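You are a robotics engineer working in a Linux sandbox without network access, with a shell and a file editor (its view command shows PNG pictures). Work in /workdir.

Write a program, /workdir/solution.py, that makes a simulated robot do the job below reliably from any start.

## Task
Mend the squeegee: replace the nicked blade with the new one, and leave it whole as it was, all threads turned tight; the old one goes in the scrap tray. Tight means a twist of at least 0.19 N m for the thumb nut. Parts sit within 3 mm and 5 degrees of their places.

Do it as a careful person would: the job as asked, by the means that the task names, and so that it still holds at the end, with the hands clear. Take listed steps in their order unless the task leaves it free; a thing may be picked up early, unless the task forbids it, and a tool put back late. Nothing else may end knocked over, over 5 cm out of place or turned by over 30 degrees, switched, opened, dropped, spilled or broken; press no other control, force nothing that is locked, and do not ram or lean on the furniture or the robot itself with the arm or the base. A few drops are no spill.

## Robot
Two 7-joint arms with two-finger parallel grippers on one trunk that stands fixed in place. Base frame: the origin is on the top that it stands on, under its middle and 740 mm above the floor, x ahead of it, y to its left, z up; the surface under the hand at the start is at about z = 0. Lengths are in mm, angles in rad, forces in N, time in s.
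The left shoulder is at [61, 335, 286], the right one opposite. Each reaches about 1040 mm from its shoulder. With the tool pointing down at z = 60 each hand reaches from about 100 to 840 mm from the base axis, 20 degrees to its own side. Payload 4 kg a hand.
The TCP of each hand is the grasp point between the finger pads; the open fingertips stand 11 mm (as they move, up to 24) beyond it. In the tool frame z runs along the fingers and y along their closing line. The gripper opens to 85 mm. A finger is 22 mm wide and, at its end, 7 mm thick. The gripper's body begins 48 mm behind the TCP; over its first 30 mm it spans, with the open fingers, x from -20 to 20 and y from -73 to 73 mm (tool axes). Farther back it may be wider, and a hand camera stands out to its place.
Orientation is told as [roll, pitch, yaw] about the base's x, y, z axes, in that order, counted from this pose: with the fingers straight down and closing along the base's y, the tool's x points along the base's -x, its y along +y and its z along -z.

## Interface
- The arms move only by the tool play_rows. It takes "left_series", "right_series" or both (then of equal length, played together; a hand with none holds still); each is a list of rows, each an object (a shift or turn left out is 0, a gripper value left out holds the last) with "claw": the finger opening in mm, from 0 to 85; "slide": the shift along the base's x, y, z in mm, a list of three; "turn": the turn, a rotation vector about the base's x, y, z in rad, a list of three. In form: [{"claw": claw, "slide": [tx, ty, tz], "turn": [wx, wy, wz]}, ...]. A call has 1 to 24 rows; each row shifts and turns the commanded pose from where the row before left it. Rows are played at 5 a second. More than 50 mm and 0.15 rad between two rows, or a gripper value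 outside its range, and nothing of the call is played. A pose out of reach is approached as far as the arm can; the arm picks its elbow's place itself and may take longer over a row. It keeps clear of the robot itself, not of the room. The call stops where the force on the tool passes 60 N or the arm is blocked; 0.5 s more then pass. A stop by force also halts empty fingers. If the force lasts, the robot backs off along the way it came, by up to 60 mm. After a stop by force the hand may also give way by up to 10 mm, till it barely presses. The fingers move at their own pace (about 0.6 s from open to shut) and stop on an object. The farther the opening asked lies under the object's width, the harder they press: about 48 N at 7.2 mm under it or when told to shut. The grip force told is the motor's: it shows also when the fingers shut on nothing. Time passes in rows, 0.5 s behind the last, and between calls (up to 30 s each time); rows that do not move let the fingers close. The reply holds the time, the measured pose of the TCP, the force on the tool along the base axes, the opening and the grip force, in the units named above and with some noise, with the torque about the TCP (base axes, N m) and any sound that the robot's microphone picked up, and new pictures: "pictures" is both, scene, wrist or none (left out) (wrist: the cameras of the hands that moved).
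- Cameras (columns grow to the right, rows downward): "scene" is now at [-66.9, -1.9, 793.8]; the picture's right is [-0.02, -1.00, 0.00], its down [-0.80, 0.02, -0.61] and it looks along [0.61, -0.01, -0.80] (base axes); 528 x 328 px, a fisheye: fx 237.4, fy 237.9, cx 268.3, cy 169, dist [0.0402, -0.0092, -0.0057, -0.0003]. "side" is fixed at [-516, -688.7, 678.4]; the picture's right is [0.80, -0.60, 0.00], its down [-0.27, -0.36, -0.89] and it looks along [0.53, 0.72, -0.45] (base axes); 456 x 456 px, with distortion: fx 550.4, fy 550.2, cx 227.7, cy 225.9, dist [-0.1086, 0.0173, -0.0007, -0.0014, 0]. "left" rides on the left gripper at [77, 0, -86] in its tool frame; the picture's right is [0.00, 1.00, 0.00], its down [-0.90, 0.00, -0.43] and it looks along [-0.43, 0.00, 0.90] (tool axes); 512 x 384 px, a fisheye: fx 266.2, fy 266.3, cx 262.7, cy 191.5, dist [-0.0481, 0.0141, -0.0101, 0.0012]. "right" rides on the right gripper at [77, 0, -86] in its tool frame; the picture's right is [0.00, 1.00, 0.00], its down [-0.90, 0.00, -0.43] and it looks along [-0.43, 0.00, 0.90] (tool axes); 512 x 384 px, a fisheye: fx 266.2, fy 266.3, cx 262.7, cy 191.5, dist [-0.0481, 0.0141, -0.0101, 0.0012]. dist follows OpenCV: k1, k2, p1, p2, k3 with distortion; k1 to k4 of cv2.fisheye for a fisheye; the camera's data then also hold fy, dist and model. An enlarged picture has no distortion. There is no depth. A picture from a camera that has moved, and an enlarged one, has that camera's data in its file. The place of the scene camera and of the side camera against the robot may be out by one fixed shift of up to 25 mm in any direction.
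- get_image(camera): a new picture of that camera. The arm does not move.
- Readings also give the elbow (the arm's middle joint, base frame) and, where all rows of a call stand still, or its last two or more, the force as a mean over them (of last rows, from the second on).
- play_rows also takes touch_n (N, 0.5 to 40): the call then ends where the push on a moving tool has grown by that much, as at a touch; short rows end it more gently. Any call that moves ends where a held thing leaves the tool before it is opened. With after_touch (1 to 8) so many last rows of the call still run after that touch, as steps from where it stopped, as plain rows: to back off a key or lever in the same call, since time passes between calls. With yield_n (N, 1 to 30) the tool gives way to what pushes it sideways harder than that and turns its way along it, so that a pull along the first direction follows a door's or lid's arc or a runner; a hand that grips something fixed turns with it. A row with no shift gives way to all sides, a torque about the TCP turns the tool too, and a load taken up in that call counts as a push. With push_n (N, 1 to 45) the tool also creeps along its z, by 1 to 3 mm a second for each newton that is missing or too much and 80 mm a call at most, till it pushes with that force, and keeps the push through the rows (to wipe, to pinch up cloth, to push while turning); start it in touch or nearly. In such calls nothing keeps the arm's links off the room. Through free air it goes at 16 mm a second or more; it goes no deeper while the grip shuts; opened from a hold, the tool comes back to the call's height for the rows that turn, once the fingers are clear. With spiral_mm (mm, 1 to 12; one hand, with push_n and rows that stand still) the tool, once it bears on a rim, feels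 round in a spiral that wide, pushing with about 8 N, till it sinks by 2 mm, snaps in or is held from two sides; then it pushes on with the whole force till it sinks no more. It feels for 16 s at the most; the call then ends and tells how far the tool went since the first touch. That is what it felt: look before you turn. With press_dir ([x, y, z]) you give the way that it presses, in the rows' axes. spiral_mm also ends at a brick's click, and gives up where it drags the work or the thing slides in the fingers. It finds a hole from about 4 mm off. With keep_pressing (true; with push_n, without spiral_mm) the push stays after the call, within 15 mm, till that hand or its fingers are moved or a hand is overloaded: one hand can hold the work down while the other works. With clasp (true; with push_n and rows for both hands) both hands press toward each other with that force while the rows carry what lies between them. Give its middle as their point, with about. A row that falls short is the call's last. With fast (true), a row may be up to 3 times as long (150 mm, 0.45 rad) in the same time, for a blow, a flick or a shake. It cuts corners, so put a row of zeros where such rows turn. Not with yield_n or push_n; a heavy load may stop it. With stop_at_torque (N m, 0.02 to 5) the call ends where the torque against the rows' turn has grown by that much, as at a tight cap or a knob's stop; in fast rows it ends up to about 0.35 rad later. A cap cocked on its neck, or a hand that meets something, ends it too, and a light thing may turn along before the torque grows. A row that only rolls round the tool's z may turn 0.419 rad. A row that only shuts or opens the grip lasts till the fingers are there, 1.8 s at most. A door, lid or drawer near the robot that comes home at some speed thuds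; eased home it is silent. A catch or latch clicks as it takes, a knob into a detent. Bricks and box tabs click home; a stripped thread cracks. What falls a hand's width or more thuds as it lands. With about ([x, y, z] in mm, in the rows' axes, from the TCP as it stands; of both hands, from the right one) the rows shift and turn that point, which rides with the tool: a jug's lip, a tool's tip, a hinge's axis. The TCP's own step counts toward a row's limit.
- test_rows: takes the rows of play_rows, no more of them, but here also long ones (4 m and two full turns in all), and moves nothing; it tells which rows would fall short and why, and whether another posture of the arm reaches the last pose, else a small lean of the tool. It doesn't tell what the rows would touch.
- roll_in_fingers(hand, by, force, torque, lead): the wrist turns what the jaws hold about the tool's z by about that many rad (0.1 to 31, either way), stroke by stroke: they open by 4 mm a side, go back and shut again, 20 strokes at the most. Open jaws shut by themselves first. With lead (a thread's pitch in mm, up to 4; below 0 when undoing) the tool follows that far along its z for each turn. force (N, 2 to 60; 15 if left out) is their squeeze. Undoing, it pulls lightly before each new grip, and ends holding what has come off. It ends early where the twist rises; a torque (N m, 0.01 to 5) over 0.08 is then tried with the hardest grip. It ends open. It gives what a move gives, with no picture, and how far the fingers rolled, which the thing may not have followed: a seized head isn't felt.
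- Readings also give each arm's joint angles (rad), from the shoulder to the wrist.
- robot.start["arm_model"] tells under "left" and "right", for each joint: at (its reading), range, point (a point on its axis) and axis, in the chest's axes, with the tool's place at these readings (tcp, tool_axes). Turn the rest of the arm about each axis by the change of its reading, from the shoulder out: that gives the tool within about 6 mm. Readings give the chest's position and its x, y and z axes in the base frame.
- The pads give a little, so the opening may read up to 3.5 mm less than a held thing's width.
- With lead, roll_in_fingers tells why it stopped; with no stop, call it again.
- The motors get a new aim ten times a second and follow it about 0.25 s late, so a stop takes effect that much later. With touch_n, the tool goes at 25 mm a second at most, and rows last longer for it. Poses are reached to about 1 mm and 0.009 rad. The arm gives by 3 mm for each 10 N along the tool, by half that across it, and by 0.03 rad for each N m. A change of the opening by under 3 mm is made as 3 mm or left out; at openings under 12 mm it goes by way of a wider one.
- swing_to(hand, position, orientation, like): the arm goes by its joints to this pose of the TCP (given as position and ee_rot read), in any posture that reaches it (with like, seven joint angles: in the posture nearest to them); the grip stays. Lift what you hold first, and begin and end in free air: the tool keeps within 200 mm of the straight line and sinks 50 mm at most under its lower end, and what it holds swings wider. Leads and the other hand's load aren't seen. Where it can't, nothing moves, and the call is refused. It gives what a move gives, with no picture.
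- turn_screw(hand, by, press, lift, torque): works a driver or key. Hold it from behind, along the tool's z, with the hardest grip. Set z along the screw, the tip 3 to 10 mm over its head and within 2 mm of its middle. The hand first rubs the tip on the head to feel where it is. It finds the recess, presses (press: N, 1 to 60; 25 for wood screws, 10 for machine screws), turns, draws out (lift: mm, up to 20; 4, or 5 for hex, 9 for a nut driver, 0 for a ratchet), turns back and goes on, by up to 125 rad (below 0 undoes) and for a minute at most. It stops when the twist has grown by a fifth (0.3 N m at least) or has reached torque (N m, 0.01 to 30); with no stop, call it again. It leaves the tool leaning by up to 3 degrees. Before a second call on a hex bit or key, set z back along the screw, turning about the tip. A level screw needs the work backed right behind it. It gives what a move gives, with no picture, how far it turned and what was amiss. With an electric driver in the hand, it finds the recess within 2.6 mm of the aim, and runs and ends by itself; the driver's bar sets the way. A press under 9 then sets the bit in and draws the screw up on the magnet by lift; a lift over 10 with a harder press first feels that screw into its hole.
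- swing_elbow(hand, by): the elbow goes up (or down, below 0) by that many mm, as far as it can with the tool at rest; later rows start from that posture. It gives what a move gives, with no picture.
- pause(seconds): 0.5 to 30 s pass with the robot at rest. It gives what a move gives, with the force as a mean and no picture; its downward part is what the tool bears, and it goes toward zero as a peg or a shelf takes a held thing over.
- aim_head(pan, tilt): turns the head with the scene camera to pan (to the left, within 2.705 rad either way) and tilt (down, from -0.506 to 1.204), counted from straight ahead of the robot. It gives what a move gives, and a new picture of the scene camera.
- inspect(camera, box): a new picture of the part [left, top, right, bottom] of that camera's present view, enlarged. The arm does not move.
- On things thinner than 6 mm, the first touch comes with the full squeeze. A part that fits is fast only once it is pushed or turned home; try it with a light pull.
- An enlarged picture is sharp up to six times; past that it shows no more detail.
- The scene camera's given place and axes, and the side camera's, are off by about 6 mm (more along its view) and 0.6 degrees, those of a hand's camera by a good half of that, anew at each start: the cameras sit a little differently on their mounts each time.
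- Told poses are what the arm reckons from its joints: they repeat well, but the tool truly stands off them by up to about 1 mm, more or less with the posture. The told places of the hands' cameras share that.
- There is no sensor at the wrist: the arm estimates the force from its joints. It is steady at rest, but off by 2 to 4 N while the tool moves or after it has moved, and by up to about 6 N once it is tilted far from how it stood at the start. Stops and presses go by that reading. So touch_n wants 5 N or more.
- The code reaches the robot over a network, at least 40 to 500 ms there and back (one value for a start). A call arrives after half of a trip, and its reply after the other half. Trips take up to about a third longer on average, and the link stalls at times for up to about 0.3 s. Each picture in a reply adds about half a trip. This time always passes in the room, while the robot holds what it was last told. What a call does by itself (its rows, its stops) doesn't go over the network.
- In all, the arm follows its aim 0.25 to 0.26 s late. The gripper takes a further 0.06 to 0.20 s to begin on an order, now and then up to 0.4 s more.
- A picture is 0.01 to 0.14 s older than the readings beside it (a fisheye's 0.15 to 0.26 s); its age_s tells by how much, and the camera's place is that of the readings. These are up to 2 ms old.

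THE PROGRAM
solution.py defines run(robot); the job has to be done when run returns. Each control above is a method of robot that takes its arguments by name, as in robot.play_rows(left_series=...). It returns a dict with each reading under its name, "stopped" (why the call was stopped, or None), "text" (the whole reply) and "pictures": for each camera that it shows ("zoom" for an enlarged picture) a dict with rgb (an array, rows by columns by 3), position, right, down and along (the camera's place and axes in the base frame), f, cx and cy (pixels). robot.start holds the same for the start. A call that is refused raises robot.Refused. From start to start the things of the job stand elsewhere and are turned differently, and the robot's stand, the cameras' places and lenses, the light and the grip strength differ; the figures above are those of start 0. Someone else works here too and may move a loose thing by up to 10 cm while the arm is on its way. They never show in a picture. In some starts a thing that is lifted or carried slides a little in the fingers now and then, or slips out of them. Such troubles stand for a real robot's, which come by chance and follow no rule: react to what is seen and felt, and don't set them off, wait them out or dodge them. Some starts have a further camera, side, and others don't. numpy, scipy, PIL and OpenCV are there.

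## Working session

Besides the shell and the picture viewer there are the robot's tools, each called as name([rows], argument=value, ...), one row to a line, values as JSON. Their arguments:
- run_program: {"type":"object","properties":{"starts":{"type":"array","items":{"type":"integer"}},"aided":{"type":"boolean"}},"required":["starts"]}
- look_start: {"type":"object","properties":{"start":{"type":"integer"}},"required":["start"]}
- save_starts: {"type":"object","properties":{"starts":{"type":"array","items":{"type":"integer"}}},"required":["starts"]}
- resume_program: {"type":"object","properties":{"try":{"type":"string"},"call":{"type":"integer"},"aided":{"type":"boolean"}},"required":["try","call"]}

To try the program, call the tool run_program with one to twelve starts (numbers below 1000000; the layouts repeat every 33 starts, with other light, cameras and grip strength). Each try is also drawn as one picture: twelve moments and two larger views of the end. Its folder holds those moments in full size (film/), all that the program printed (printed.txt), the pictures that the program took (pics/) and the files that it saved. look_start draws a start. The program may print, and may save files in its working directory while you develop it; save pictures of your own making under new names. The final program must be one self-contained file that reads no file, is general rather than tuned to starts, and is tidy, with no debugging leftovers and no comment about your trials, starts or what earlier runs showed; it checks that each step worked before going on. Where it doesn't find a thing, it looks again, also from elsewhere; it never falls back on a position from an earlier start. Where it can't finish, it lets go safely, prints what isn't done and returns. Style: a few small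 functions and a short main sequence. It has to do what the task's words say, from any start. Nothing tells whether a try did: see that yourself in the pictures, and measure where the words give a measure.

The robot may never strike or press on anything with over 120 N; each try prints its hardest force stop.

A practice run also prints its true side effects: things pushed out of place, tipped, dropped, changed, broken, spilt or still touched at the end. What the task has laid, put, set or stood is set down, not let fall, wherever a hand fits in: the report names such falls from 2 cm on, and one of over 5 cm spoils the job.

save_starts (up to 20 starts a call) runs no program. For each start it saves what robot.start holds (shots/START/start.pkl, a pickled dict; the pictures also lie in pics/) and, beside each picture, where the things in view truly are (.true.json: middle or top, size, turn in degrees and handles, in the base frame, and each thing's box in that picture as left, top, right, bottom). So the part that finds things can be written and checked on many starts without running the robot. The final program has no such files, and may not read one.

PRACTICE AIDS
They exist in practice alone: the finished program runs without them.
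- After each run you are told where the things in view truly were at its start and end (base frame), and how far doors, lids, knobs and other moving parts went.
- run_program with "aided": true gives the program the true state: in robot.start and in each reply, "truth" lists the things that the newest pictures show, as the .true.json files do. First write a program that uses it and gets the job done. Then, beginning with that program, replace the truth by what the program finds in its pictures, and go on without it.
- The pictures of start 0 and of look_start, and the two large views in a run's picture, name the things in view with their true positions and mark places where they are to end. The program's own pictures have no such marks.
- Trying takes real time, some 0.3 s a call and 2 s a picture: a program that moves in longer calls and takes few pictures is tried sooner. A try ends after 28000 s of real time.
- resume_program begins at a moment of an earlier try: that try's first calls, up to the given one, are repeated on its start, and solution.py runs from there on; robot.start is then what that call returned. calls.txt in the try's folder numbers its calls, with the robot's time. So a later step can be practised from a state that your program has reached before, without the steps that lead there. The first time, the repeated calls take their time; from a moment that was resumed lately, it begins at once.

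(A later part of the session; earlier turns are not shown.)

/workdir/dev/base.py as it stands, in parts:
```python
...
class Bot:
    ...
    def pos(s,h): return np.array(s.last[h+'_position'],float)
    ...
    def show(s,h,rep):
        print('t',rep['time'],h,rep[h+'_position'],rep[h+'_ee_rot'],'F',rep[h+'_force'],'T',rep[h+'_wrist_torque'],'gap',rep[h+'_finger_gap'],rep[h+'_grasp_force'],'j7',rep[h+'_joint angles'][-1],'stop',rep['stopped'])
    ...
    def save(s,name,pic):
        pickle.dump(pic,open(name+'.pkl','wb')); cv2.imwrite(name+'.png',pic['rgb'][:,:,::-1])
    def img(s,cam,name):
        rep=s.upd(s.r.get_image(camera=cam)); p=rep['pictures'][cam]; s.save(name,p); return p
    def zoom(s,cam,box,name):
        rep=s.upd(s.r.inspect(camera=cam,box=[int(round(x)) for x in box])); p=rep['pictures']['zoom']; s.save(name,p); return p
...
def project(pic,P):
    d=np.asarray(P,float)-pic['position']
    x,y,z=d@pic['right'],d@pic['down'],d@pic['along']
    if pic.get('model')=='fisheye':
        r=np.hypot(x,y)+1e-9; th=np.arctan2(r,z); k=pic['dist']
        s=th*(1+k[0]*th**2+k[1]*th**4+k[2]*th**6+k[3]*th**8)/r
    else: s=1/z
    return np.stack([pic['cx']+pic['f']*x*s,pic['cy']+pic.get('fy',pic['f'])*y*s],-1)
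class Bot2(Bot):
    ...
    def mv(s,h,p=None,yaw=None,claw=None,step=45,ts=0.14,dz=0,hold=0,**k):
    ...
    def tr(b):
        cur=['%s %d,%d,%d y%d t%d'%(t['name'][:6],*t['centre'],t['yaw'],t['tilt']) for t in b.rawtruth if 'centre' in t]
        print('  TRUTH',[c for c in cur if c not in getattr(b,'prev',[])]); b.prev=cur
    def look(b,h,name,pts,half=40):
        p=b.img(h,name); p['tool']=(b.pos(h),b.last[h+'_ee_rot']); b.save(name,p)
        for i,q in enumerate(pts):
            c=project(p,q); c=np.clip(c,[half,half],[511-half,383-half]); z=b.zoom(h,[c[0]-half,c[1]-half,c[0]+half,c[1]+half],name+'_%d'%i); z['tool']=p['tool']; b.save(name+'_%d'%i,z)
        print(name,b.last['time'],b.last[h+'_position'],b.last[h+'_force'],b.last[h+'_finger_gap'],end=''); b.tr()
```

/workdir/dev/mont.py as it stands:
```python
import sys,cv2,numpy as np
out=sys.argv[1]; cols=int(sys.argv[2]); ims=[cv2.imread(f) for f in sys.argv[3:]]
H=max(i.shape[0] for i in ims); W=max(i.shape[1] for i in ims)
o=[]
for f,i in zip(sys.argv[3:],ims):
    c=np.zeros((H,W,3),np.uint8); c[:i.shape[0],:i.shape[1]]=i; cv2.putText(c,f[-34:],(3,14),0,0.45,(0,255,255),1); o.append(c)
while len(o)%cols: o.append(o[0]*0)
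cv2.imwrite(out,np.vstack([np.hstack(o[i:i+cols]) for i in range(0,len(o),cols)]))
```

run_program(starts=[1], aided=true)

```text
start 1: the program ran to its end; ended at 277 s after 165 calls; force stops 0; side effects: none; picture: runs/008_start1/film.png
truly, at the start (base frame, mm): squeegee handle middle [304.0, 53.0, 18.0], turned -75.0 degrees; new blade middle [236.0, 302.0, 17.0], turned -74.0 degrees; clamp bar middle [272.0, 44.0, 25.0], turned -75.0 degrees; thumb nut middle [256.0, 104.0, 36.0], turned -75.0 degrees; thumb nut middle [288.0, -16.0, 36.0], turned -75.0 degrees; nicked blade middle [259.0, 41.0, 16.0], turned -75.0 degrees; scrap top [236.0, -289.0, 4.0], turned -82.0 degrees; leaflet middle [536.0, 135.0, 133.0], turned -91.0 degrees; blade rest middle [236.0, 302.0, 6.0], turned -74.0 degrees; scrap tray middle [236.0, -289.0, 15.0], turned -82.0 degrees; screen ink pot middle [570.0, -438.0, 65.0], turned -102.0 degrees
truly, at the end (base frame, mm): squeegee handle middle [304.0, 53.0, 18.0], turned -74.0 degrees; new blade middle [236.0, 302.0, 17.0], turned -74.0 degrees; clamp bar middle [147.0, 10.0, 4.0], turned -75.0 degrees; thumb nut middle [179.0, 83.0, 8.0], turned -64.0 degrees; thumb nut middle [211.0, -35.0, 8.0], turned 57.0 degrees; nicked blade middle [246.0, -217.0, 25.0], turned -80.0 degrees; scrap top [236.0, -289.0, 4.0], turned -82.0 degrees; blade rest middle [236.0, 302.0, 6.0], turned -74.0 degrees; leaflet middle [536.0, 135.0, 133.0], turned -91.0 degrees; scrap tray middle [236.0, -289.0, 15.0], turned -82.0 degrees
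-75 t0', 'clamp  273,44,25 y-75 t0', 'thumb  257,104,37 y-137 t0', 'nicked 261,40,16 y-75 t0']
n1_5 179.5 [255.9, 103.8, 63.1] [-0.8, 0.0, -2.0] 34.0  TRUTH ['squeeg 305,54,18 y-74 t0', 'clamp  273,45,25 y-74 t0', 'thumb  257,104,41 y-81 t0', 'nicked 261,41,16 y-74 t0']
n1_6 191.2 [256.3, 103.9, 63.6] [-1.4, -0.8, -1.7] 34.0  TRUTH ['squeeg 306,53,18 y-74 t0', 'clamp  274,44,25 y-74 t0', 'thumb  257,104,42 y-141 t0']
n1_7 203.8 [256.0, 103.8, 65.4] [-2.0, 1.2, -0.7] 34.0  TRUTH ['squeeg 305,53,18 y-74 t0', 'thumb  257,104,42 y159 t0']
n1_8 215.9 [256.0, 104.6, 66.4] [-1.1, -1.6, -0.8] 34.0  TRUTH ['squeeg 305,54,18 y-74 t0', 'clamp  273,44,25 y-74 t0', 'thumb  256,104,42 y99 t0']
off1 228.1 [256.0, 104.1, 88.6] [-1.2, 1.3, -2.2] 25.2  TRUTH ['clamp  274,44,25 y-74 t0', 'thumb  256,104,64 y37 t1']
t 234.2 right [179.1, 83.6, 32.0] [-0.002, -0.003, -1.307] F [-1.6, -0.3, -1.4] T [-0.07, -0.05, 0.01] gap 25.2 27.2 j7 -0.194 stop stopped in row 5 (right hand): the force on the tool changed by as much as was asked; the commanded pose now lies on the row's line, as far along as the tool got
laid1 236.6 [179.4, 83.1, 103.1] [-2.6, 0.3, -3.1] 40.0  TRUTH ['thumb  179,83,8 y-64 t0']
bar 238.3 [272.2, 43.3, 89.7] [-1.8, 1.5, -0.9] 40.0  TRUTH []
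barg 242.6 [272.7, 43.8, 45.7] [-2.6, -0.6, -0.8] 30.1  TRUTH ['squeeg 305,53,18 y-74 t0', 'clamp  273,44,25 y-75 t0']
barl 245.1 [272.5, 43.0, 65.6] [-2.1, 1.0, -3.3] 30.1  TRUTH ['squeeg 304,53,18 y-74 t0', 'clamp  272,43,45 y-75 t1', 'nicked 260,40,16 y-74 t0']
t 249.3 right [146.6, 10.0, 24.7] [0.002, -0.002, -1.313] F [-2.1, 0.5, -2.5] T [0.0, -0.08, 0.01] gap 30.1 40.4 j7 -0.382 stop stopped in row 5 (right hand): the force on the tool changed by as much as was asked; the commanded pose now lies on the row's line, as far along as the tool got
bart 251.5 [146.2, 9.9, 94.8] [-1.9, 1.5, -1.8] 45.2  TRUTH ['clamp  147,10,4 y-75 t0']
old 253.4 [259.5, 41.1, 80.1] [-0.7, -0.9, -0.7] 66.4  TRUTH []
oldg 257.5 [259.5, 40.6, 33.5] [-0.3, 0.6, 1.9] 56.3  TRUTH ['nicked 260,40,16 y-75 t0']
oldl 261.0 [259.4, 40.9, 68.2] [-0.5, -0.6, -1.6] 56.0  TRUTH ['nicked 260,40,51 y-75 t0']
tray 265.2 [241.9, -220.4, 74.2] [-0.2, -0.9, -2.9] 56.0  TRUTH ['nicked 242,-221,57 y-80 t1', 'screen 570,-438,65 y-102 t0']
tray2 270.3 [244.8, -218.2, 143.0] [-1.2, 0.3, -2.0] 68.4  TRUTH ['nicked 246,-217,25 y-80 t9']
studs 272.8 [268.3, 111.5, 133.4] [-1.6, 0.5, -3.1] 85.1  TRUTH []
studsb 276.4 [298.2, 118.8, 104.0] [-2.3, 1.8, -1.2] 85.1  TRUTH []
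```

```bash
cd /workdir/runs/008_start1; head -7 printed.txt | cut -c1-220;  python3 /workdir/dev/mont.py /workdir/v/a.png 3 bar.png bar_0.png bar_1.png barl.png barl_0.png barl_1.png oldg_0.png oldl.png oldl_0.png
```

```text
n0_0 19.3 [288.2, -15.5, 56.4] [-0.9, 1.2, -1.5] 34.0  TRUTH ['squeeg 304,53,18 y-75 t0', 'new bl 236,302,17 y-74 t0', 'clamp  272,44,25 y-75 t0', 'thumb  256,104,36 y-75 t0', 'thumb  288,-16,37 y-137 t0', 'nicked 259,41
n0_5 74.9 [287.7, -15.3, 62.3] [-2.5, 1.3, -1.7] 34.0  TRUTH ['squeeg 303,52,18 y-74 t0', 'clamp  271,43,25 y-74 t0', 'thumb  254,103,36 y-74 t0', 'thumb  288,-16,41 y-81 t0', 'nicked 258,40,16 y-74 t0']
n0_6 86.4 [287.9, -15.2, 63.7] [-0.2, 1.3, -1.8] 34.0  TRUTH ['squeeg 302,53,18 y-74 t0', 'thumb  253,103,36 y-74 t0', 'thumb  288,-16,42 y-141 t0']
off0 97.8 [287.6, -15.4, 85.6] [-1.2, 0.3, -3.6] 25.2  TRUTH ['squeeg 301,54,18 y-74 t0', 'clamp  269,45,25 y-74 t0', 'thumb  253,105,36 y-74 t0', 'thumb  287,-16,63 y158 t1', 'nicked 257,41,16 y-74 t0']
t 104.0 right [211.8, -36.1, 29.8] [0.0, 0.0, -1.306] F [-0.5, -0.3, 0.3] T [0.04, 0.16, -0.12] gap 25.2 27.3 j7 -0.086 stop stopped in row 5 (right hand): the force on the tool changed by as much as was asked; the comma
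laid0 106.1 [210.6, -35.6, 100.1] [-0.7, 0.1, -1.8] 40.0  TRUTH ['thumb  211,-35,8 y57 t0']
n1_0 121.8 [256.2, 104.1, 56.3] [-1.1, -0.9, -2.1] 33.7  TRUTH ['squeeg 305,53,18 y-75 t0', 'clamp  273,44,25 y-75 t0', 'thumb  257,104,37 y-137 t0', 'nicked 261,40,16 y-75 t0']
```

View /workdir/v/a.png

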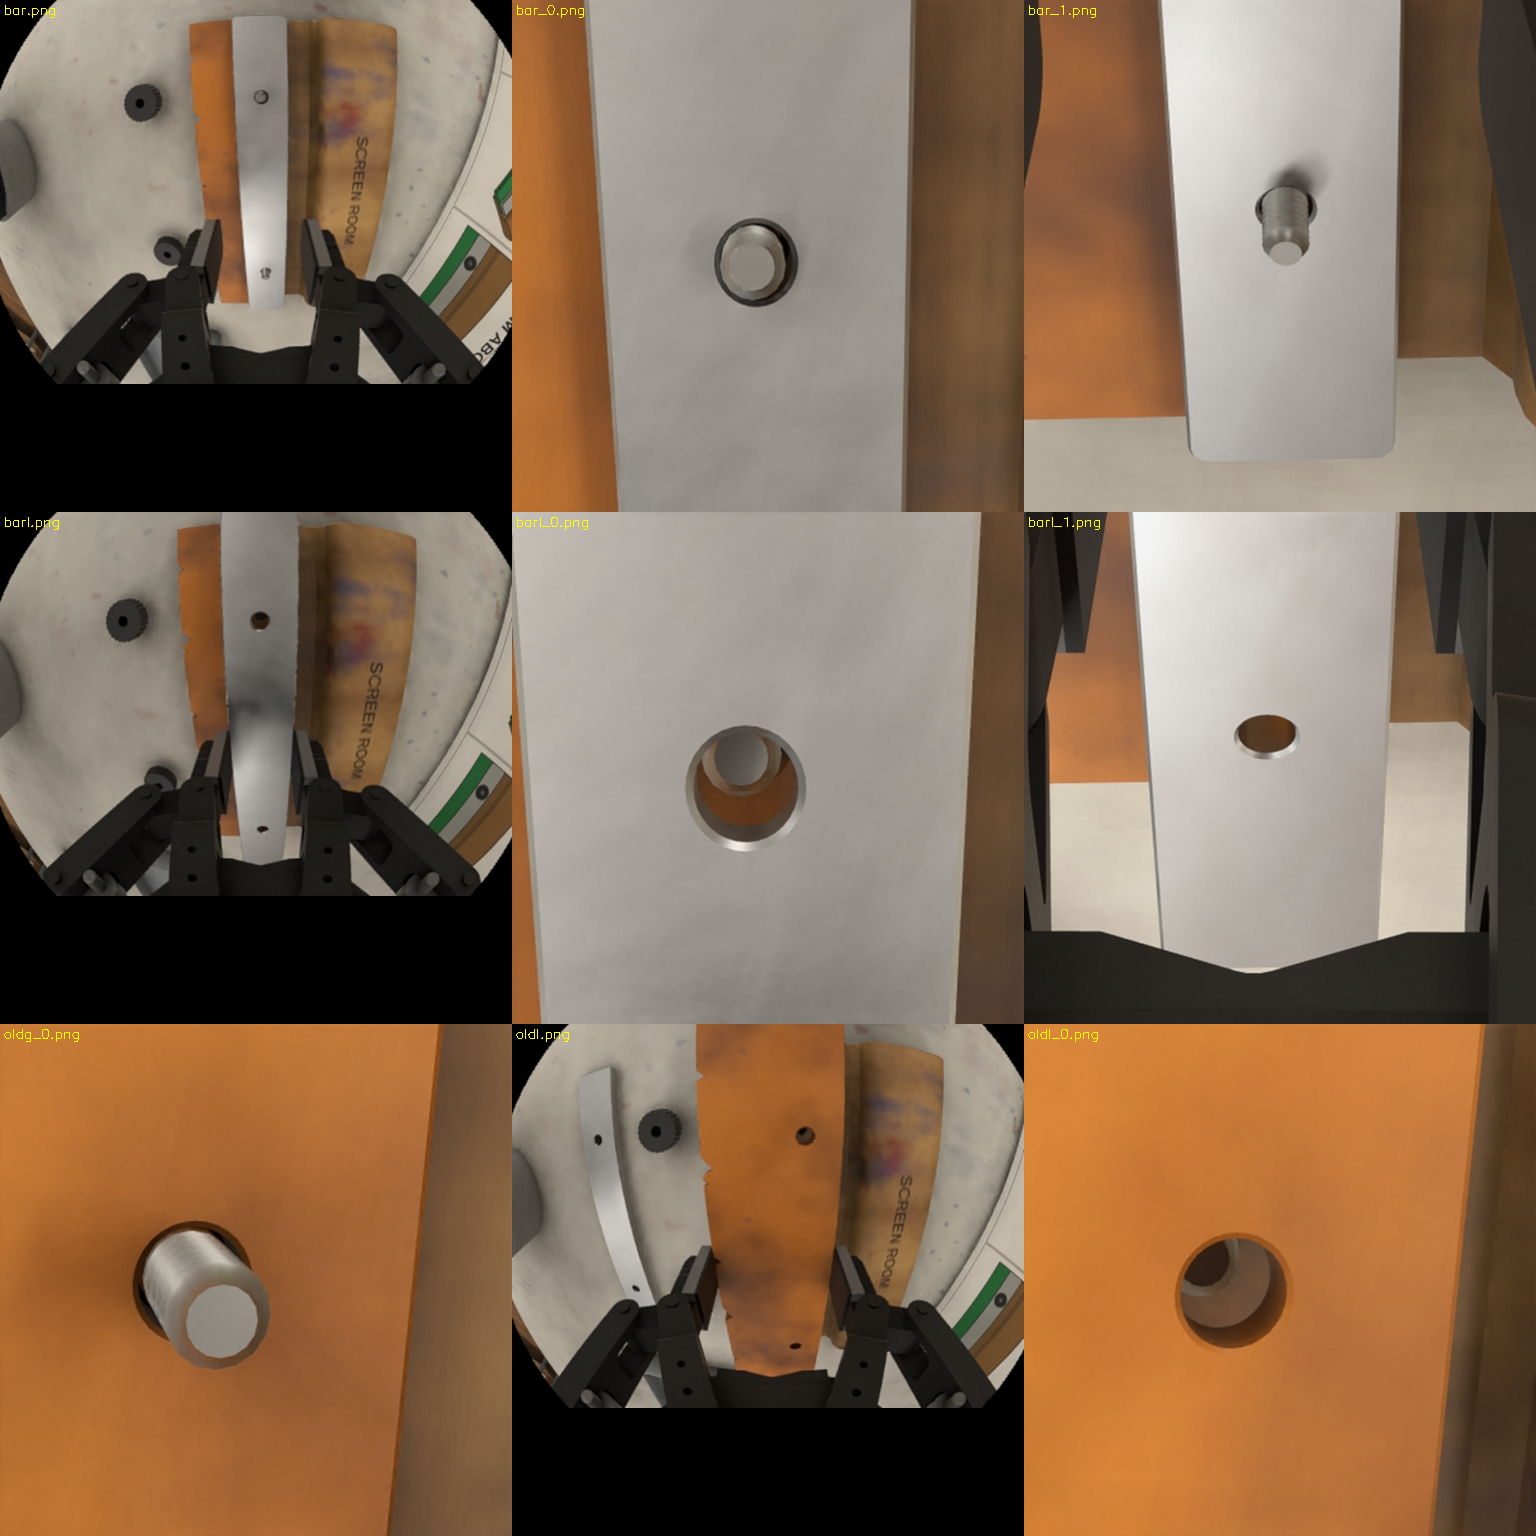

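View /workdir/runs/008_start1/film.png

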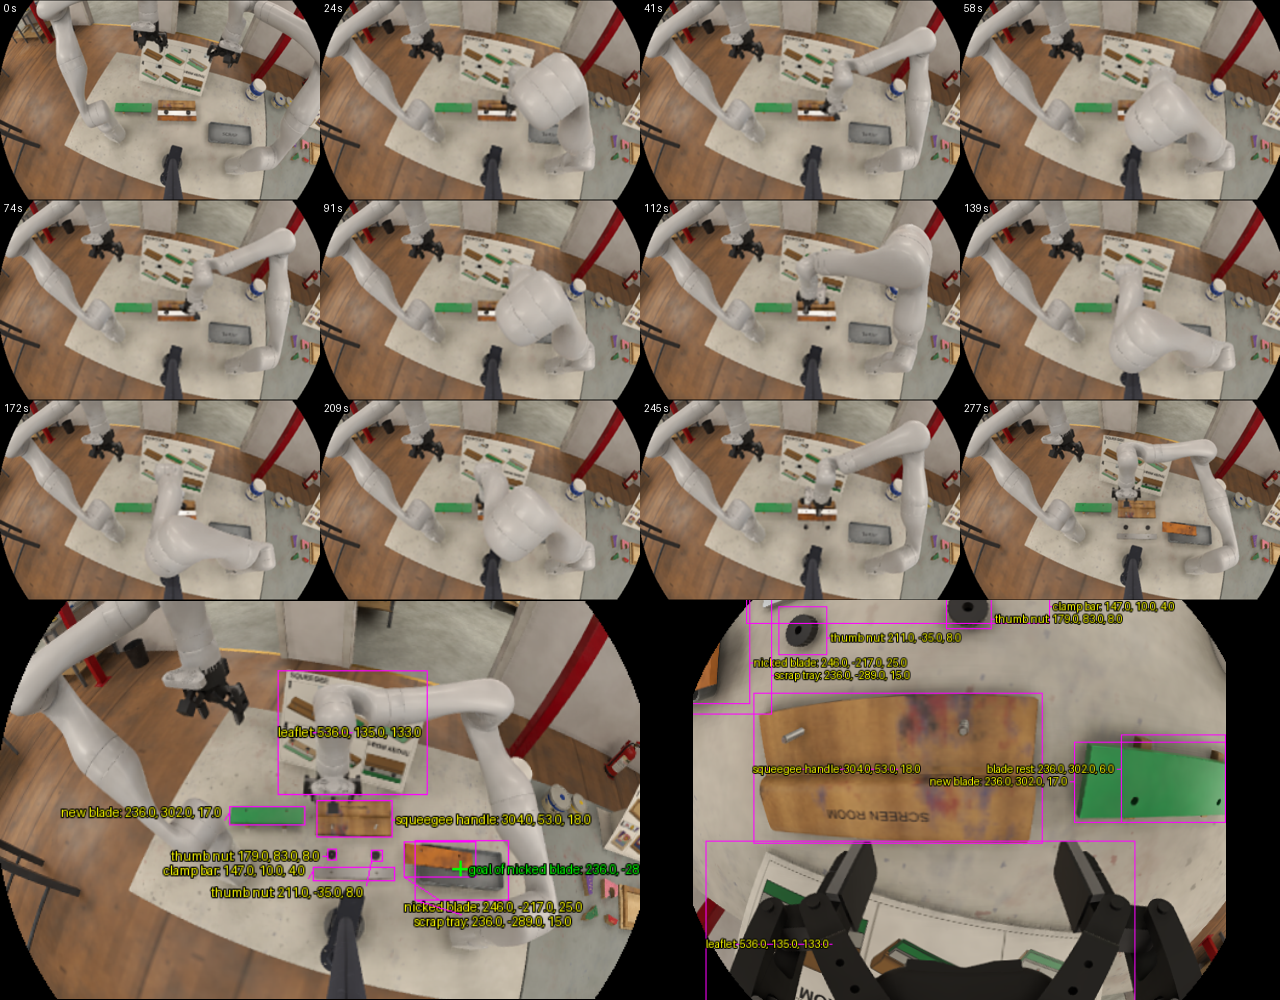

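```bash
cd /workdir; cat > dev/e6.py <<'E'
def run(robot):
    b=Bot2(robot); T=dict(b.truth)
    b.mv('left',dz=100); b.mv('right',dz=100)
    b.mv('left',[300,480,340]); h='right'; b.mv(h,[300,-400,340],-1.5)
    rep=robot.aim_head(pan=0,tilt=1.2); b.save('head',rep['pictures']['scene'])
    c=project(rep['pictures']['scene'],[60,0,0]); b.zoom('scene',[c[0]-70,c[1]-60,c[0]+70,min(327,c[1]+60)],'mast')
    b.zoom('side',[130,200,330,400],'mast2')
    b.mv(h,[250,-100,200],-np.pi)
    b.img(h,'m3')
    b.zoom('side',[200,150,400,350],'hand')
    def test(rows):
        r=robot.test_rows(right_series=rows); print({k:v for k,v in r.items() if k!='text'}, r['text'][:700])
    d=np.array([110,3,55])-b.aim[h]
    test([{'slide':list(d)}])
    test([{'slide':list(d)}]+[{'turn':[0,0,0.3]}]*12)
    test([{'slide':list(d)}]+[{'turn':[0,0,-0.3]}]*12)
    test([{'slide':list(np.array([330,-330,30])-b.aim[h])}]+[{'slide':[-10,0,0]}]*8)
    test([{'slide':list(np.array([300,200,30])-b.aim[h])}]+[{'slide':[0,20,0]}]*10)
E
cat dev/base.py dev/e6.py > solution.py
```

```text
(no output)
```

run_program(starts=[31], aided=true)

```text
start 31: the program ran to its end; ended at 13 s after 15 calls; force stops 0; side effects: none; picture: runs/009_start31/film.png
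truly, at the start (base frame, mm): squeegee handle middle [156.0, 56.0, 18.0], turned -103.0 degrees; new blade middle [281.0, 394.0, 17.0], turned -66.0 degrees; clamp bar middle [124.0, 64.0, 25.0], turned -103.0 degrees; thumb nut middle [138.0, 124.0, 36.0], turned -103.0 degrees; thumb nut middle [110.0, 3.0, 36.0], turned -103.0 degrees; nicked blade middle [111.0, 67.0, 16.0], turned -103.0 degrees; scrap top [273.0, -231.0, 4.0], turned -102.0 degrees; leaflet middle [521.0, -16.0, 133.0], turned -93.0 degrees; blade rest middle [281.0, 394.0, 6.0], turned -66.0 degrees; scrap tray middle [273.0, -231.0, 15.0], turned -102.0 degrees
truly, at the end (base frame, mm): squeegee handle middle [156.0, 56.0, 18.0], turned -103.0 degrees; new blade middle [281.0, 394.0, 17.0], turned -66.0 degrees; clamp bar middle [124.0, 64.0, 25.0], turned -103.0 degrees; thumb nut middle [138.0, 124.0, 36.0], turned -103.0 degrees; thumb nut middle [110.0, 3.0, 36.0], turned -103.0 degrees; nicked blade middle [111.0, 67.0, 16.0], turned -103.0 degrees; scrap top [273.0, -231.0, 4.0], turned -102.0 degrees; scrap tray middle [273.0, -231.0, 15.0], turned -102.0 degrees; leaflet middle [521.0, -16.0, 133.0], turned -93.0 degrees; blade rest middle [281.0, 394.0, 6.0], turned -66.0 degrees
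'size': [270.0, 115.0, 30.0], 'yaw': -102.0, 'tilt': 0, 'foot_top_z': [0.0, 30.0]}, {'name': 'leaflet', 'centre': [521.0, -16.0, 133.0], 'size': [420.0, 193.0, 265.0], 'yaw': -93.0, 'tilt': 0, 'foot_top_z': [0.0, 265.0]}, {'name': 'blade rest', 'centre': [281.0, 394.0, 6.0], 'size': [122.0, 70.0, 12.0], 'yaw': -66.0, 'tilt': 0, 'foot_top_z': [0.0, 12.0]}], 'pictures': {}} right hand would fall short: row 6, 7, 8, 9 (row 6: joint 4 at its end (1 is at the shoulder); short by 10.0 mm and 0.0 rad; no clear posture reaches the last pose from here; it does with the tool turned by [-0.192, 0.192, 0.0] rad about the base axes)
{'stopped': None, 'right hand would fall short': 'row 10, 11 (row 10: joint 4 at its end (1 is at the shoulder); short by 15.0 mm and 0.0 rad; no clear posture reaches the last pose from here; it does with the tool turned by [0.524, 0.0, 0.0] rad about the base axes)', 'truth': [{'name': 'squeegee handle', 'centre': [156.0, 56.0, 18.0], 'size': [220.0, 104.0, 37.0], 'yaw': -103.0, 'tilt': 0, 'foot_top_z': [-1.0, 37.0]}, {'name': 'new blade', 'centre': [281.0, 394.0, 17.0], 'size': [220.0, 56.0, 9.0], 'yaw': -66.0, 'tilt': 0, 'foot_top_z': [12.0, 21.0]}, {'name': 'clamp bar', 'centre': [124.0, 64.0, 25.0], 'size': [220.0, 30.0, 8.0], 'yaw': -103.0, 'tilt': 0, 'foot_top_z': [21.0, 29.0]}, {'name': 'thumb nut', 'centre': [138.0, 124.0, 36.0], 'size': [26.0, 26.0, 15.0], 'yaw': -103.0, 'tilt': 0, 'foot_top_z': [29.0, 44.0]}, {'name': 'thumb nut', 'centre': [110.0, 3.0, 36.0], 'size': [26.0, 26.0, 15.0], 'yaw': -103.0, 'tilt': 0, 'foot_top_z': [29.0, 44.0]}, {'name': 'nicked blade', 'centre': [111.0, 67.0, 16.0], 'size': [220.0, 56.0, 9.0], 'yaw': -103.0, 'tilt': 0, 'foot_top_z': [12.0, 21.0]}, {'name': 'scrap', 'top': [273.0, -231.0, 4.0], 'size': [264.0, 109.0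], 'yaw': -102.0}, {'name': 'scrap tray', 'centre': [273.0, -231.0, 15.0], 'size': [270.0, 115.0, 30.0], 'yaw': -102.0, 'tilt': 0, 'foot_top_z': [0.0, 30.0]}, {'name': 'leaflet', 'centre': [521.0, -16.0, 133.0], 'size': [420.0, 193.0, 265.0], 'yaw': -93.0, 'tilt': 0, 'foot_top_z': [0.0, 265.0]}, {'name': 'blade rest', 'centre': [281.0, 394.0, 6.0], 'size': [122.0, 70.0, 12.0], 'yaw': -66.0, 'tilt': 0, 'foot_top_z': [0.0, 12.0]}], 'pictures': {}} right hand would fall short: row 10, 11 (row 10: joint 4 at its end (1 is at the shoulder); short by 15.0 mm and 0.0 rad; no clear posture reaches the last pose from here; it does with the tool turned by [0.524, 0.0, 0.0] rad about the base axes)
```

```bash
cd /workdir/runs/009_start31; python3 /workdir/dev/mont.py /workdir/v/a.png 3 head.png mast.png mast2.png m3.png hand.png ../008_start1/studs_0.png
```

```text
(no output)
```

View /workdir/v/a.png

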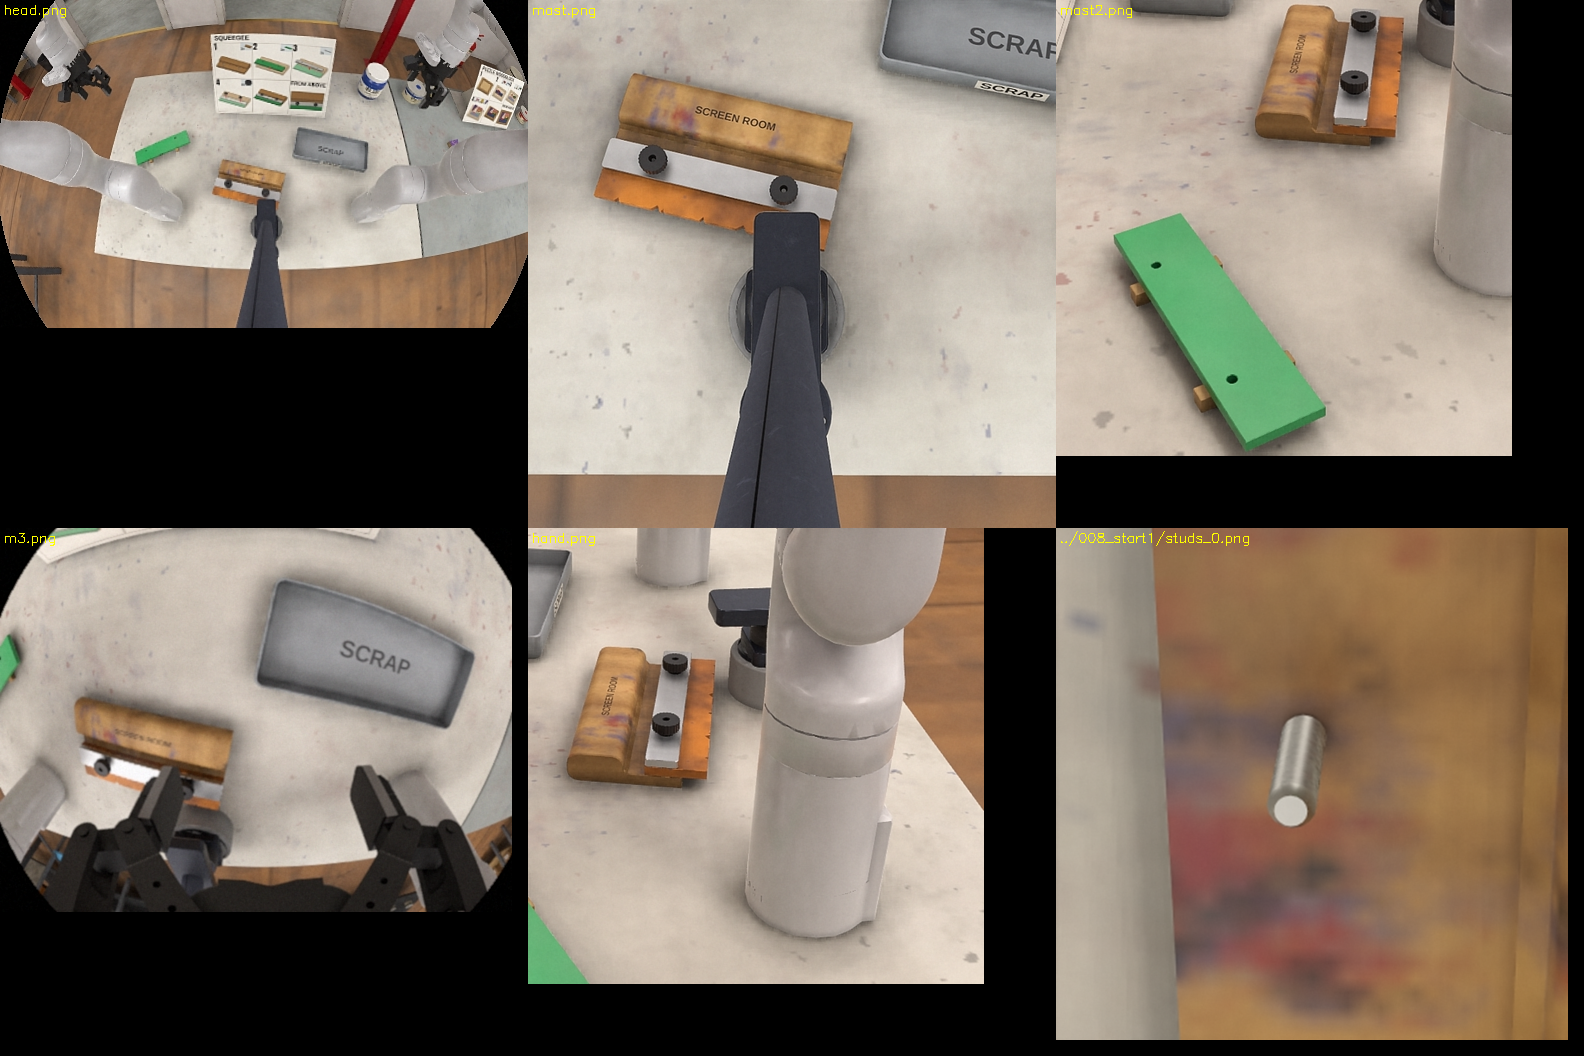

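```bash
cd /workdir/runs/009_start31; sed "s/'truth'.*'pictures': {}}//" printed.txt | cut -c1-400; python3 - <<'E'
import pickle,numpy as np
p=pickle.load(open('mast.pkl','rb')); q=pickle.load(open('hand.pkl','rb'))
def ray(p,u,v):
    d=p['along']+p['right']*(u-p['cx'])/p['f']+p['down']*(v-p['cy'])/p['f']; return p['position'],d/np.linalg.norm(d)
def tri(*rs):
    A=sum(np.eye(3)-np.outer(d,d) for o,d in rs); b=sum((np.eye(3)-np.outer(d,d))@o for o,d in rs); return np.linalg.solve(A,b)
print(tri(ray(p,755-528,213),ray(q,720-528,602-528)),tri(ray(p,818-528,213),ray(q,709-528,592-528)))
E
```

```text
t 1.2 left [426.8, 487.1, 352.4] [0.0, -0.002, 0.0] F [0.7, -1.0, -0.5] T [0.14, 0.09, 0.11] gap 85.2 0.1 j7 -2.569 stop None
t 2.4 right [458.3, -32.3, 344.4] [0.002, 0.0, 0.002] F [-0.7, 1.2, 0.4] T [-0.26, 0.12, -0.05] gap 85.2 0.0 j7 2.428 stop None
t 3.6 left [300.6, 479.6, 339.0] [0.0, -0.005, 0.0] F [0.8, -0.2, -0.7] T [0.08, 0.18, 0.1] gap 85.2 0.0 j7 -2.667 stop None
t 7.1 right [300.7, -399.9, 340.2] [0.002, 0.002, -1.503] F [-0.6, -0.4, -0.1] T [0.09, -0.09, -0.04] gap 85.2 0.1 j7 1.876 stop None
t 12.6 right [250.0, -100.8, 200.0] [-0.005, -0.003, -3.14] F [-0.2, 0.4, 0.6] T [-0.1, -0.05, -0.15] gap 85.2 0.0 j7 -0.068 stop None
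{'stopped': None, 'every row is in reach': '',  every row is in reach
{'stopped': None, 'every row is in reach': '',  every row is in reach
{'stopped': None, 'right hand would fall short': "row 11, 12, 13 (row 11: the arm would meet the robot's body; short by 0.0 mm and 0.332 rad; another posture of the arm reaches the last pose)",  right hand would fall short: row 11, 12, 13 (row 11: the arm would meet the robot's body; short by 0.0 mm and 0.332 rad; another posture of the arm reaches the last pose)
{'stopped': None, 'right hand would fall short': 'row 6, 7, 8, 9 (row 6: joint 4 at its end (1 is at the shoulder); short by 10.0 mm and 0.0 rad; no clear posture reaches the last pose from here; it does with the tool turned by [-0.192, 0.192, 0.0] rad about the base axes)',  right hand would fall short: row 6, 7, 8, 9 (row 6: joint 4 at its end (1 is at the shoulder); short by 10.0 mm and 0.0 rad
{'stopped': None, 'right hand would fall short': 'row 10, 11 (row 10: joint 4 at its end (1 is at the shoulder); short by 15.0 mm and 0.0 rad; no clear posture reaches the last pose from here; it does with the tool turned by [0.524, 0.0, 0.0] rad about the base axes)',  right hand would fall short: row 10, 11 (row 10: joint 4 at its end (1 is at the shoulder); short by 15.0 mm and 0.0 rad; no clea
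[ 67.15325246  31.71398526 117.62511149] [ 68.77160045 -19.25120425 106.63940638]
```

```bash
cd /workdir; grep -n " 228.1 \| 261.0 \| 245.1 \| 97.8 " runs/008_start1/calls.txt; cat > dev/e7.py <<'E'
def run(robot):
    b=Bot2(robot); b.show=lambda h,r: None; h='right'
    p0=b.pos(h); y0=b.yaw[h]; y=np.radians(15); u=np.array([np.cos(y),np.sin(y),0]); v=np.array([-np.sin(y),np.cos(y),0])
    drop={56:35,30:20,25:24}[round(b.last[h+'_finger_gap'])]
    for du,dv in [(0,0),(1,0),(0,0),(0,1),(0,0),(-1.6,0),(0,0),(0,-1.6),(0,0),(2.3,0),(0,0),(0,2.3),(0,0),(3,0)]:
        p=p0+u*du+v*dv
        b.mv(h,p+[0,0,5],y0,step=5); b.mv(h,p-[0,0,6],step=2); at=b.pos(h)-p0
        r=b.mv(h,dz=-drop+3,step=1.5,touch_n=10,pictures='wrist')
        print((du,dv),'was',round(at@u,1),round(at@v,1),'z',b.pos(h)[2],r[h+'_force'],r[h+'_wrist_torque'],bool(r['stopped']),end=''); b.tr()
        b.mv(h,[*b.aim[h][:2],p0[2]],step=4)
E
cat dev/base.py dev/e7.py > solution.py
```

```text
43:43 97.8 s play_rows
105:105 228.1 s play_rows
125:125 245.1 s play_rows
147:147 261.0 s play_rows
```

resume_program(try="008_start1", call=147, aided=true)

```text
start 1: the program ran to its end; ended at 394 s after 56 calls; force stops 0; side effects: sq worn is still touched; picture: runs/010_start1/film.png
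truly, at the start (base frame, mm): squeegee handle middle [304.0, 53.0, 18.0], turned -75.0 degrees; new blade middle [236.0, 302.0, 17.0], turned -74.0 degrees; clamp bar middle [272.0, 44.0, 25.0], turned -75.0 degrees; thumb nut middle [256.0, 104.0, 36.0], turned -75.0 degrees; thumb nut middle [288.0, -16.0, 36.0], turned -75.0 degrees; nicked blade middle [259.0, 41.0, 16.0], turned -75.0 degrees; scrap top [236.0, -289.0, 4.0], turned -82.0 degrees; leaflet middle [536.0, 135.0, 133.0], turned -91.0 degrees; blade rest middle [236.0, 302.0, 6.0], turned -74.0 degrees; scrap tray middle [236.0, -289.0, 15.0], turned -82.0 degrees; screen ink pot middle [570.0, -438.0, 65.0], turned -102.0 degrees
truly, at the end (base frame, mm): squeegee handle middle [304.0, 53.0, 18.0], turned -75.0 degrees; new blade middle [236.0, 302.0, 17.0], turned -74.0 degrees; clamp bar middle [147.0, 10.0, 4.0], turned -75.0 degrees; thumb nut middle [179.0, 83.0, 8.0], turned -64.0 degrees; thumb nut middle [211.0, -35.0, 8.0], turned 57.0 degrees; nicked blade middle [262.0, 41.0, 51.0], turned -75.0 degrees; scrap top [236.0, -289.0, 4.0], turned -82.0 degrees; blade rest middle [236.0, 302.0, 6.0], turned -74.0 degrees; leaflet middle [536.0, 135.0, 133.0], turned -91.0 degrees; scrap tray middle [236.0, -289.0, 15.0], turned -82.0 degrees
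(0, 0) was -0.2 -0.6 z 33.6 [-0.6, -2.4, 7.2] [0.12, 0.48, -0.09] False  TRUTH ['squeeg 304,53,18 y-74 t0', 'new bl 236,302,17 y-74 t0', 'clamp  147,10,4 y-75 t0', 'thumb  179,83,8 y-64 t0', 'thumb  211,-35,8 y57 t0', 'nicked 260,41,16 y-75 t0', 'blade  236,302,6 y-74 t0', 'leafle 536,135,133 y-91 t0', 'scrap  236,-289,15 y-82 t0']
(1, 0) was 0.7 -0.7 z 33.6 [-2.0, 0.8, -0.8] [-0.28, -0.09, 0.11] True  TRUTH ['squeeg 305,53,18 y-75 t0', 'nicked 261,41,16 y-75 t0']
(0, 0) was -0.7 -0.5 z 33.6 [-1.1, 0.4, 0.1] [-0.22, 0.08, 0.0] True  TRUTH ['squeeg 304,53,18 y-75 t0', 'nicked 259,40,16 y-75 t0']
(0, 1) was -0.4 0.7 z 33.8 [-1.1, -0.6, -1.7] [-0.02, -0.08, -0.09] True  TRUTH ['nicked 260,41,16 y-75 t0']
(0, 0) was -0.0 -0.5 z 33.6 [-1.6, -0.1, -1.6] [0.0, 0.29, -0.06] True  TRUTH ['nicked 260,40,16 y-75 t0']
(-1.6, 0) was -1.4 -0.2 z 33.7 [-1.4, 1.3, 0.8] [-0.55, -0.21, 0.15] True  TRUTH ['squeeg 303,52,18 y-75 t0', 'nicked 259,41,16 y-75 t0']
(0, 0) was 0.2 -0.6 z 33.8 [-3.7, -1.7, 7.1] [-0.29, -0.13, 0.14] False  TRUTH ['nicked 260,40,16 y-75 t0']
(0, -1.6) was -0.2 -2.1 z 33.7 [-1.6, 0.8, 0.3] [-0.35, -0.1, 0.18] True  TRUTH ['squeeg 304,51,18 y-75 t0', 'nicked 260,39,16 y-75 t0']
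(0, 0) was -0.6 -1.0 z 33.7 [-1.2, -0.4, 0.2] [-0.12, -0.15, -0.07] True  TRUTH ['nicked 259,40,16 y-75 t0']
(2.3, 0) was 2.4 -0.1 z 58.7 [-1.2, 0.6, -2.0] [-0.07, 0.0, 0.08] True  TRUTH ['squeeg 304,52,18 y-75 t0', 'nicked 262,41,42 y-75 t0']
(0, 0) was -0.1 -0.3 z 33.7 [-0.1, -0.5, -0.4] [0.39, 0.08, 0.03] True  TRUTH ['nicked 260,41,16 y-75 t0']
(0, 2.3) was -0.1 1.6 z 57.5 [-1.2, -0.4, -2.2] [-0.08, 0.0, -0.02] True  TRUTH ['nicked 259,41,41 y-75 t0']
(0, 0) was -0.7 1.1 z 33.7 [-1.3, 0.6, -0.8] [-0.21, -0.04, 0.09] True  TRUTH ['squeeg 304,53,18 y-75 t0', 'nicked 260,42,17 y-75 t0']
(3, 0) was 3.0 -0.5 z 58.7 [-1.5, -1.4, -0.7] [0.21, -0.2, -0.06] True  TRUTH ['nicked 263,41,42 y-75 t0']
```

resume_program(try="008_start1", call=43, aided=true)

```text
start 1: the program ran to its end; ended at 204 s after 56 calls; force stops 0; side effects: sq nut1 is still touched; picture: runs/011_start1/film.png
truly, at the start (base frame, mm): squeegee handle middle [304.0, 53.0, 18.0], turned -75.0 degrees; new blade middle [236.0, 302.0, 17.0], turned -74.0 degrees; clamp bar middle [272.0, 44.0, 25.0], turned -75.0 degrees; thumb nut middle [256.0, 104.0, 36.0], turned -75.0 degrees; thumb nut middle [288.0, -16.0, 36.0], turned -75.0 degrees; nicked blade middle [259.0, 41.0, 16.0], turned -75.0 degrees; scrap top [236.0, -289.0, 4.0], turned -82.0 degrees; leaflet middle [536.0, 135.0, 133.0], turned -91.0 degrees; blade rest middle [236.0, 302.0, 6.0], turned -74.0 degrees; scrap tray middle [236.0, -289.0, 15.0], turned -82.0 degrees; screen ink pot middle [570.0, -438.0, 65.0], turned -102.0 degrees
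truly, at the end (base frame, mm): squeegee handle middle [302.0, 50.0, 18.0], turned -74.0 degrees; new blade middle [236.0, 302.0, 17.0], turned -74.0 degrees; clamp bar middle [270.0, 41.0, 25.0], turned -74.0 degrees; thumb nut middle [253.0, 100.0, 36.0], turned -74.0 degrees; thumb nut middle [291.0, -15.0, 62.0], turned 161.0 degrees; nicked blade middle [258.0, 37.0, 16.0], turned -74.0 degrees; scrap top [236.0, -289.0, 4.0], turned -82.0 degrees; leaflet middle [536.0, 135.0, 133.0], turned -91.0 degrees; scrap tray middle [236.0, -289.0, 15.0], turned -82.0 degrees; blade rest middle [236.0, 302.0, 6.0], turned -74.0 degrees
(0, 0) was -0.1 -0.1 z 64.7 [-1.8, -1.6, -0.3] [-0.04, -0.03, 0.03] True  TRUTH ['squeeg 301,53,18 y-74 t0', 'new bl 236,302,17 y-74 t0', 'clamp  270,44,25 y-74 t0', 'thumb  253,103,36 y-74 t0', 'thumb  287,-16,42 y159 t0', 'nicked 257,40,16 y-74 t0', 'leafle 536,135,133 y-91 t0', 'scrap  236,-289,15 y-82 t0', 'blade  236,302,6 y-74 t0']
(1, 0) was 1.3 0.2 z 66.8 [-0.6, 0.1, -0.3] [-0.22, 0.2, -0.02] True  TRUTH ['squeeg 301,51,18 y-74 t0', 'clamp  269,42,25 y-74 t0', 'thumb  253,102,36 y-74 t0', 'thumb  288,-16,44 y159 t2', 'nicked 257,39,16 y-74 t0']
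(0, 0) was -0.4 0.5 z 65.5 [-1.6, 1.2, -1.5] [-0.26, -0.08, 0.17] True  TRUTH ['squeeg 302,52,18 y-74 t0', 'clamp  270,43,25 y-74 t0', 'thumb  253,103,36 y-74 t0', 'thumb  287,-16,42 y162 t0', 'nicked 258,40,16 y-74 t0']
(0, 1) was 0.5 1.9 z 68.0 [-1.6, 1.4, -1.2] [-0.29, 0.08, 0.14] True  TRUTH ['thumb  287,-14,45 y162 t1', 'nicked 257,39,16 y-74 t0']
(0, 0) was -0.3 -1.3 z 65.8 [-0.5, 0.4, 2.0] [0.04, 0.02, 0.02] True  TRUTH ['thumb  287,-16,42 y161 t0', 'nicked 258,40,16 y-74 t0']
(-1.6, 0) was -1.8 -0.2 z 68.0 [-1.8, 0.4, 0.9] [-0.21, -0.09, -0.13] True  TRUTH ['squeeg 302,51,18 y-74 t0', 'clamp  270,42,25 y-74 t0', 'thumb  253,102,36 y-74 t0', 'thumb  285,-17,45 y161 t1', 'nicked 257,38,16 y-74 t0']
(0, 0) was -0.4 -0.6 z 67.7 [-2.5, 0.5, -0.5] [-0.02, -0.02, 0.09] True  TRUTH ['thumb  287,-16,44 y161 t1']
(0, -1.6) was -0.5 -1.8 z 65.6 [-1.3, 0.9, -0.1] [-0.24, -0.06, -0.02] True  TRUTH ['thumb  253,101,36 y-74 t0', 'thumb  288,-18,42 y161 t0', 'nicked 258,38,16 y-74 t0']
(0, 0) was 0.6 1.0 z 67.9 [-1.0, 1.5, -0.9] [-0.18, 0.16, 0.04] True  TRUTH ['squeeg 302,50,18 y-74 t0', 'clamp  270,41,25 y-74 t0', 'thumb  253,100,36 y-74 t0', 'thumb  287,-15,45 y161 t1', 'nicked 258,37,16 y-74 t0']
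(2.3, 0) was 2.4 0.8 z 67.8 [-0.8, 0.6, 1.5] [-0.02, 0.23, 0.01] True  TRUTH ['thumb  290,-15,45 y161 t1']
(0, 0) was -0.4 0.1 z 67.9 [-0.6, -0.1, 0.2] [-0.02, 0.13, -0.04] True  TRUTH ['thumb  286,-16,45 y161 t1']
(0, 2.3) was -0.2 1.6 z 67.9 [-0.2, 0.2, -0.7] [-0.12, 0.42, 0.22] True  TRUTH ['thumb  287,-14,45 y161 t1']
(0, 0) was -0.6 -0.9 z 67.9 [-0.3, 0.1, 0.5] [-0.28, 0.25, -0.06] True  TRUTH ['thumb  287,-16,45 y161 t1']
(3, 0) was 3.1 -0.6 z 67.8 [-1.4, 1.4, -0.6] [-0.1, 0.04, -0.04] True  TRUTH ['thumb  290,-15,45 y161 t1']
```

```bash
cd /workdir; cat > dev/e8.py <<'E'
def run(robot):
    b=Bot2(robot); T=dict(b.truth); b.show=lambda h,r: r['stopped'] and Bot.show(b,h,r)
    b.mv('left',dz=100); b.mv('right',dz=100)
    b.mv('left',[300,480,340]); h='right'
    bar=np.array(T['clamp bar']['centre']); y=np.radians(T['clamp bar']['yaw']+90); o=bar*[1,1,0]
    u=np.array([np.cos(y),np.sin(y),0]); v=np.array([-np.sin(y),np.cos(y),0]); Z=np.array([0,0,1.])
    b.mv(h,[250,0,300],-np.pi)
    for k,(psi,z) in enumerate([(-1.6,130),(0,150),(1.6,130),(1.6,220)]):
        b.mv(h,o+u*40+Z*z-20*np.array([np.cos(psi),np.sin(psi),0]),psi-np.pi)
        b.look(h,'c%d'%k,[o+v*62+Z*44,o-v*62+Z*44],45)
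    b.mv(h,[200,0,130],-np.pi/2); b.look(h,'m0',[]); b.mv(h,[200,0,60]); b.look(h,'m1',[]);
    b.mv(h,[200,0,55],claw=34)
    def test(rows):
        r=robot.test_rows(right_series=rows); print(r['text'][:150])
    test([{'slide':[-50,0,0]}]+[{'slide':[-5,0,0]}]*16)
    for yaw,z,claw in((-np.pi/2,55,34),(-np.pi/2,33,66),(-np.pi,55,34)):
        b.mv(h,[200,0,100],yaw,claw=claw); b.mv(h,[165,0,z])
        r=b.mv(h,[95,0,z],step=3,touch_n=8); print(yaw,z,claw,b.pos(h),r['stopped']); b.mv(h,[165,0,z])
E
cat dev/base.py dev/e8.py > solution.py
```

```text
(no output)
```

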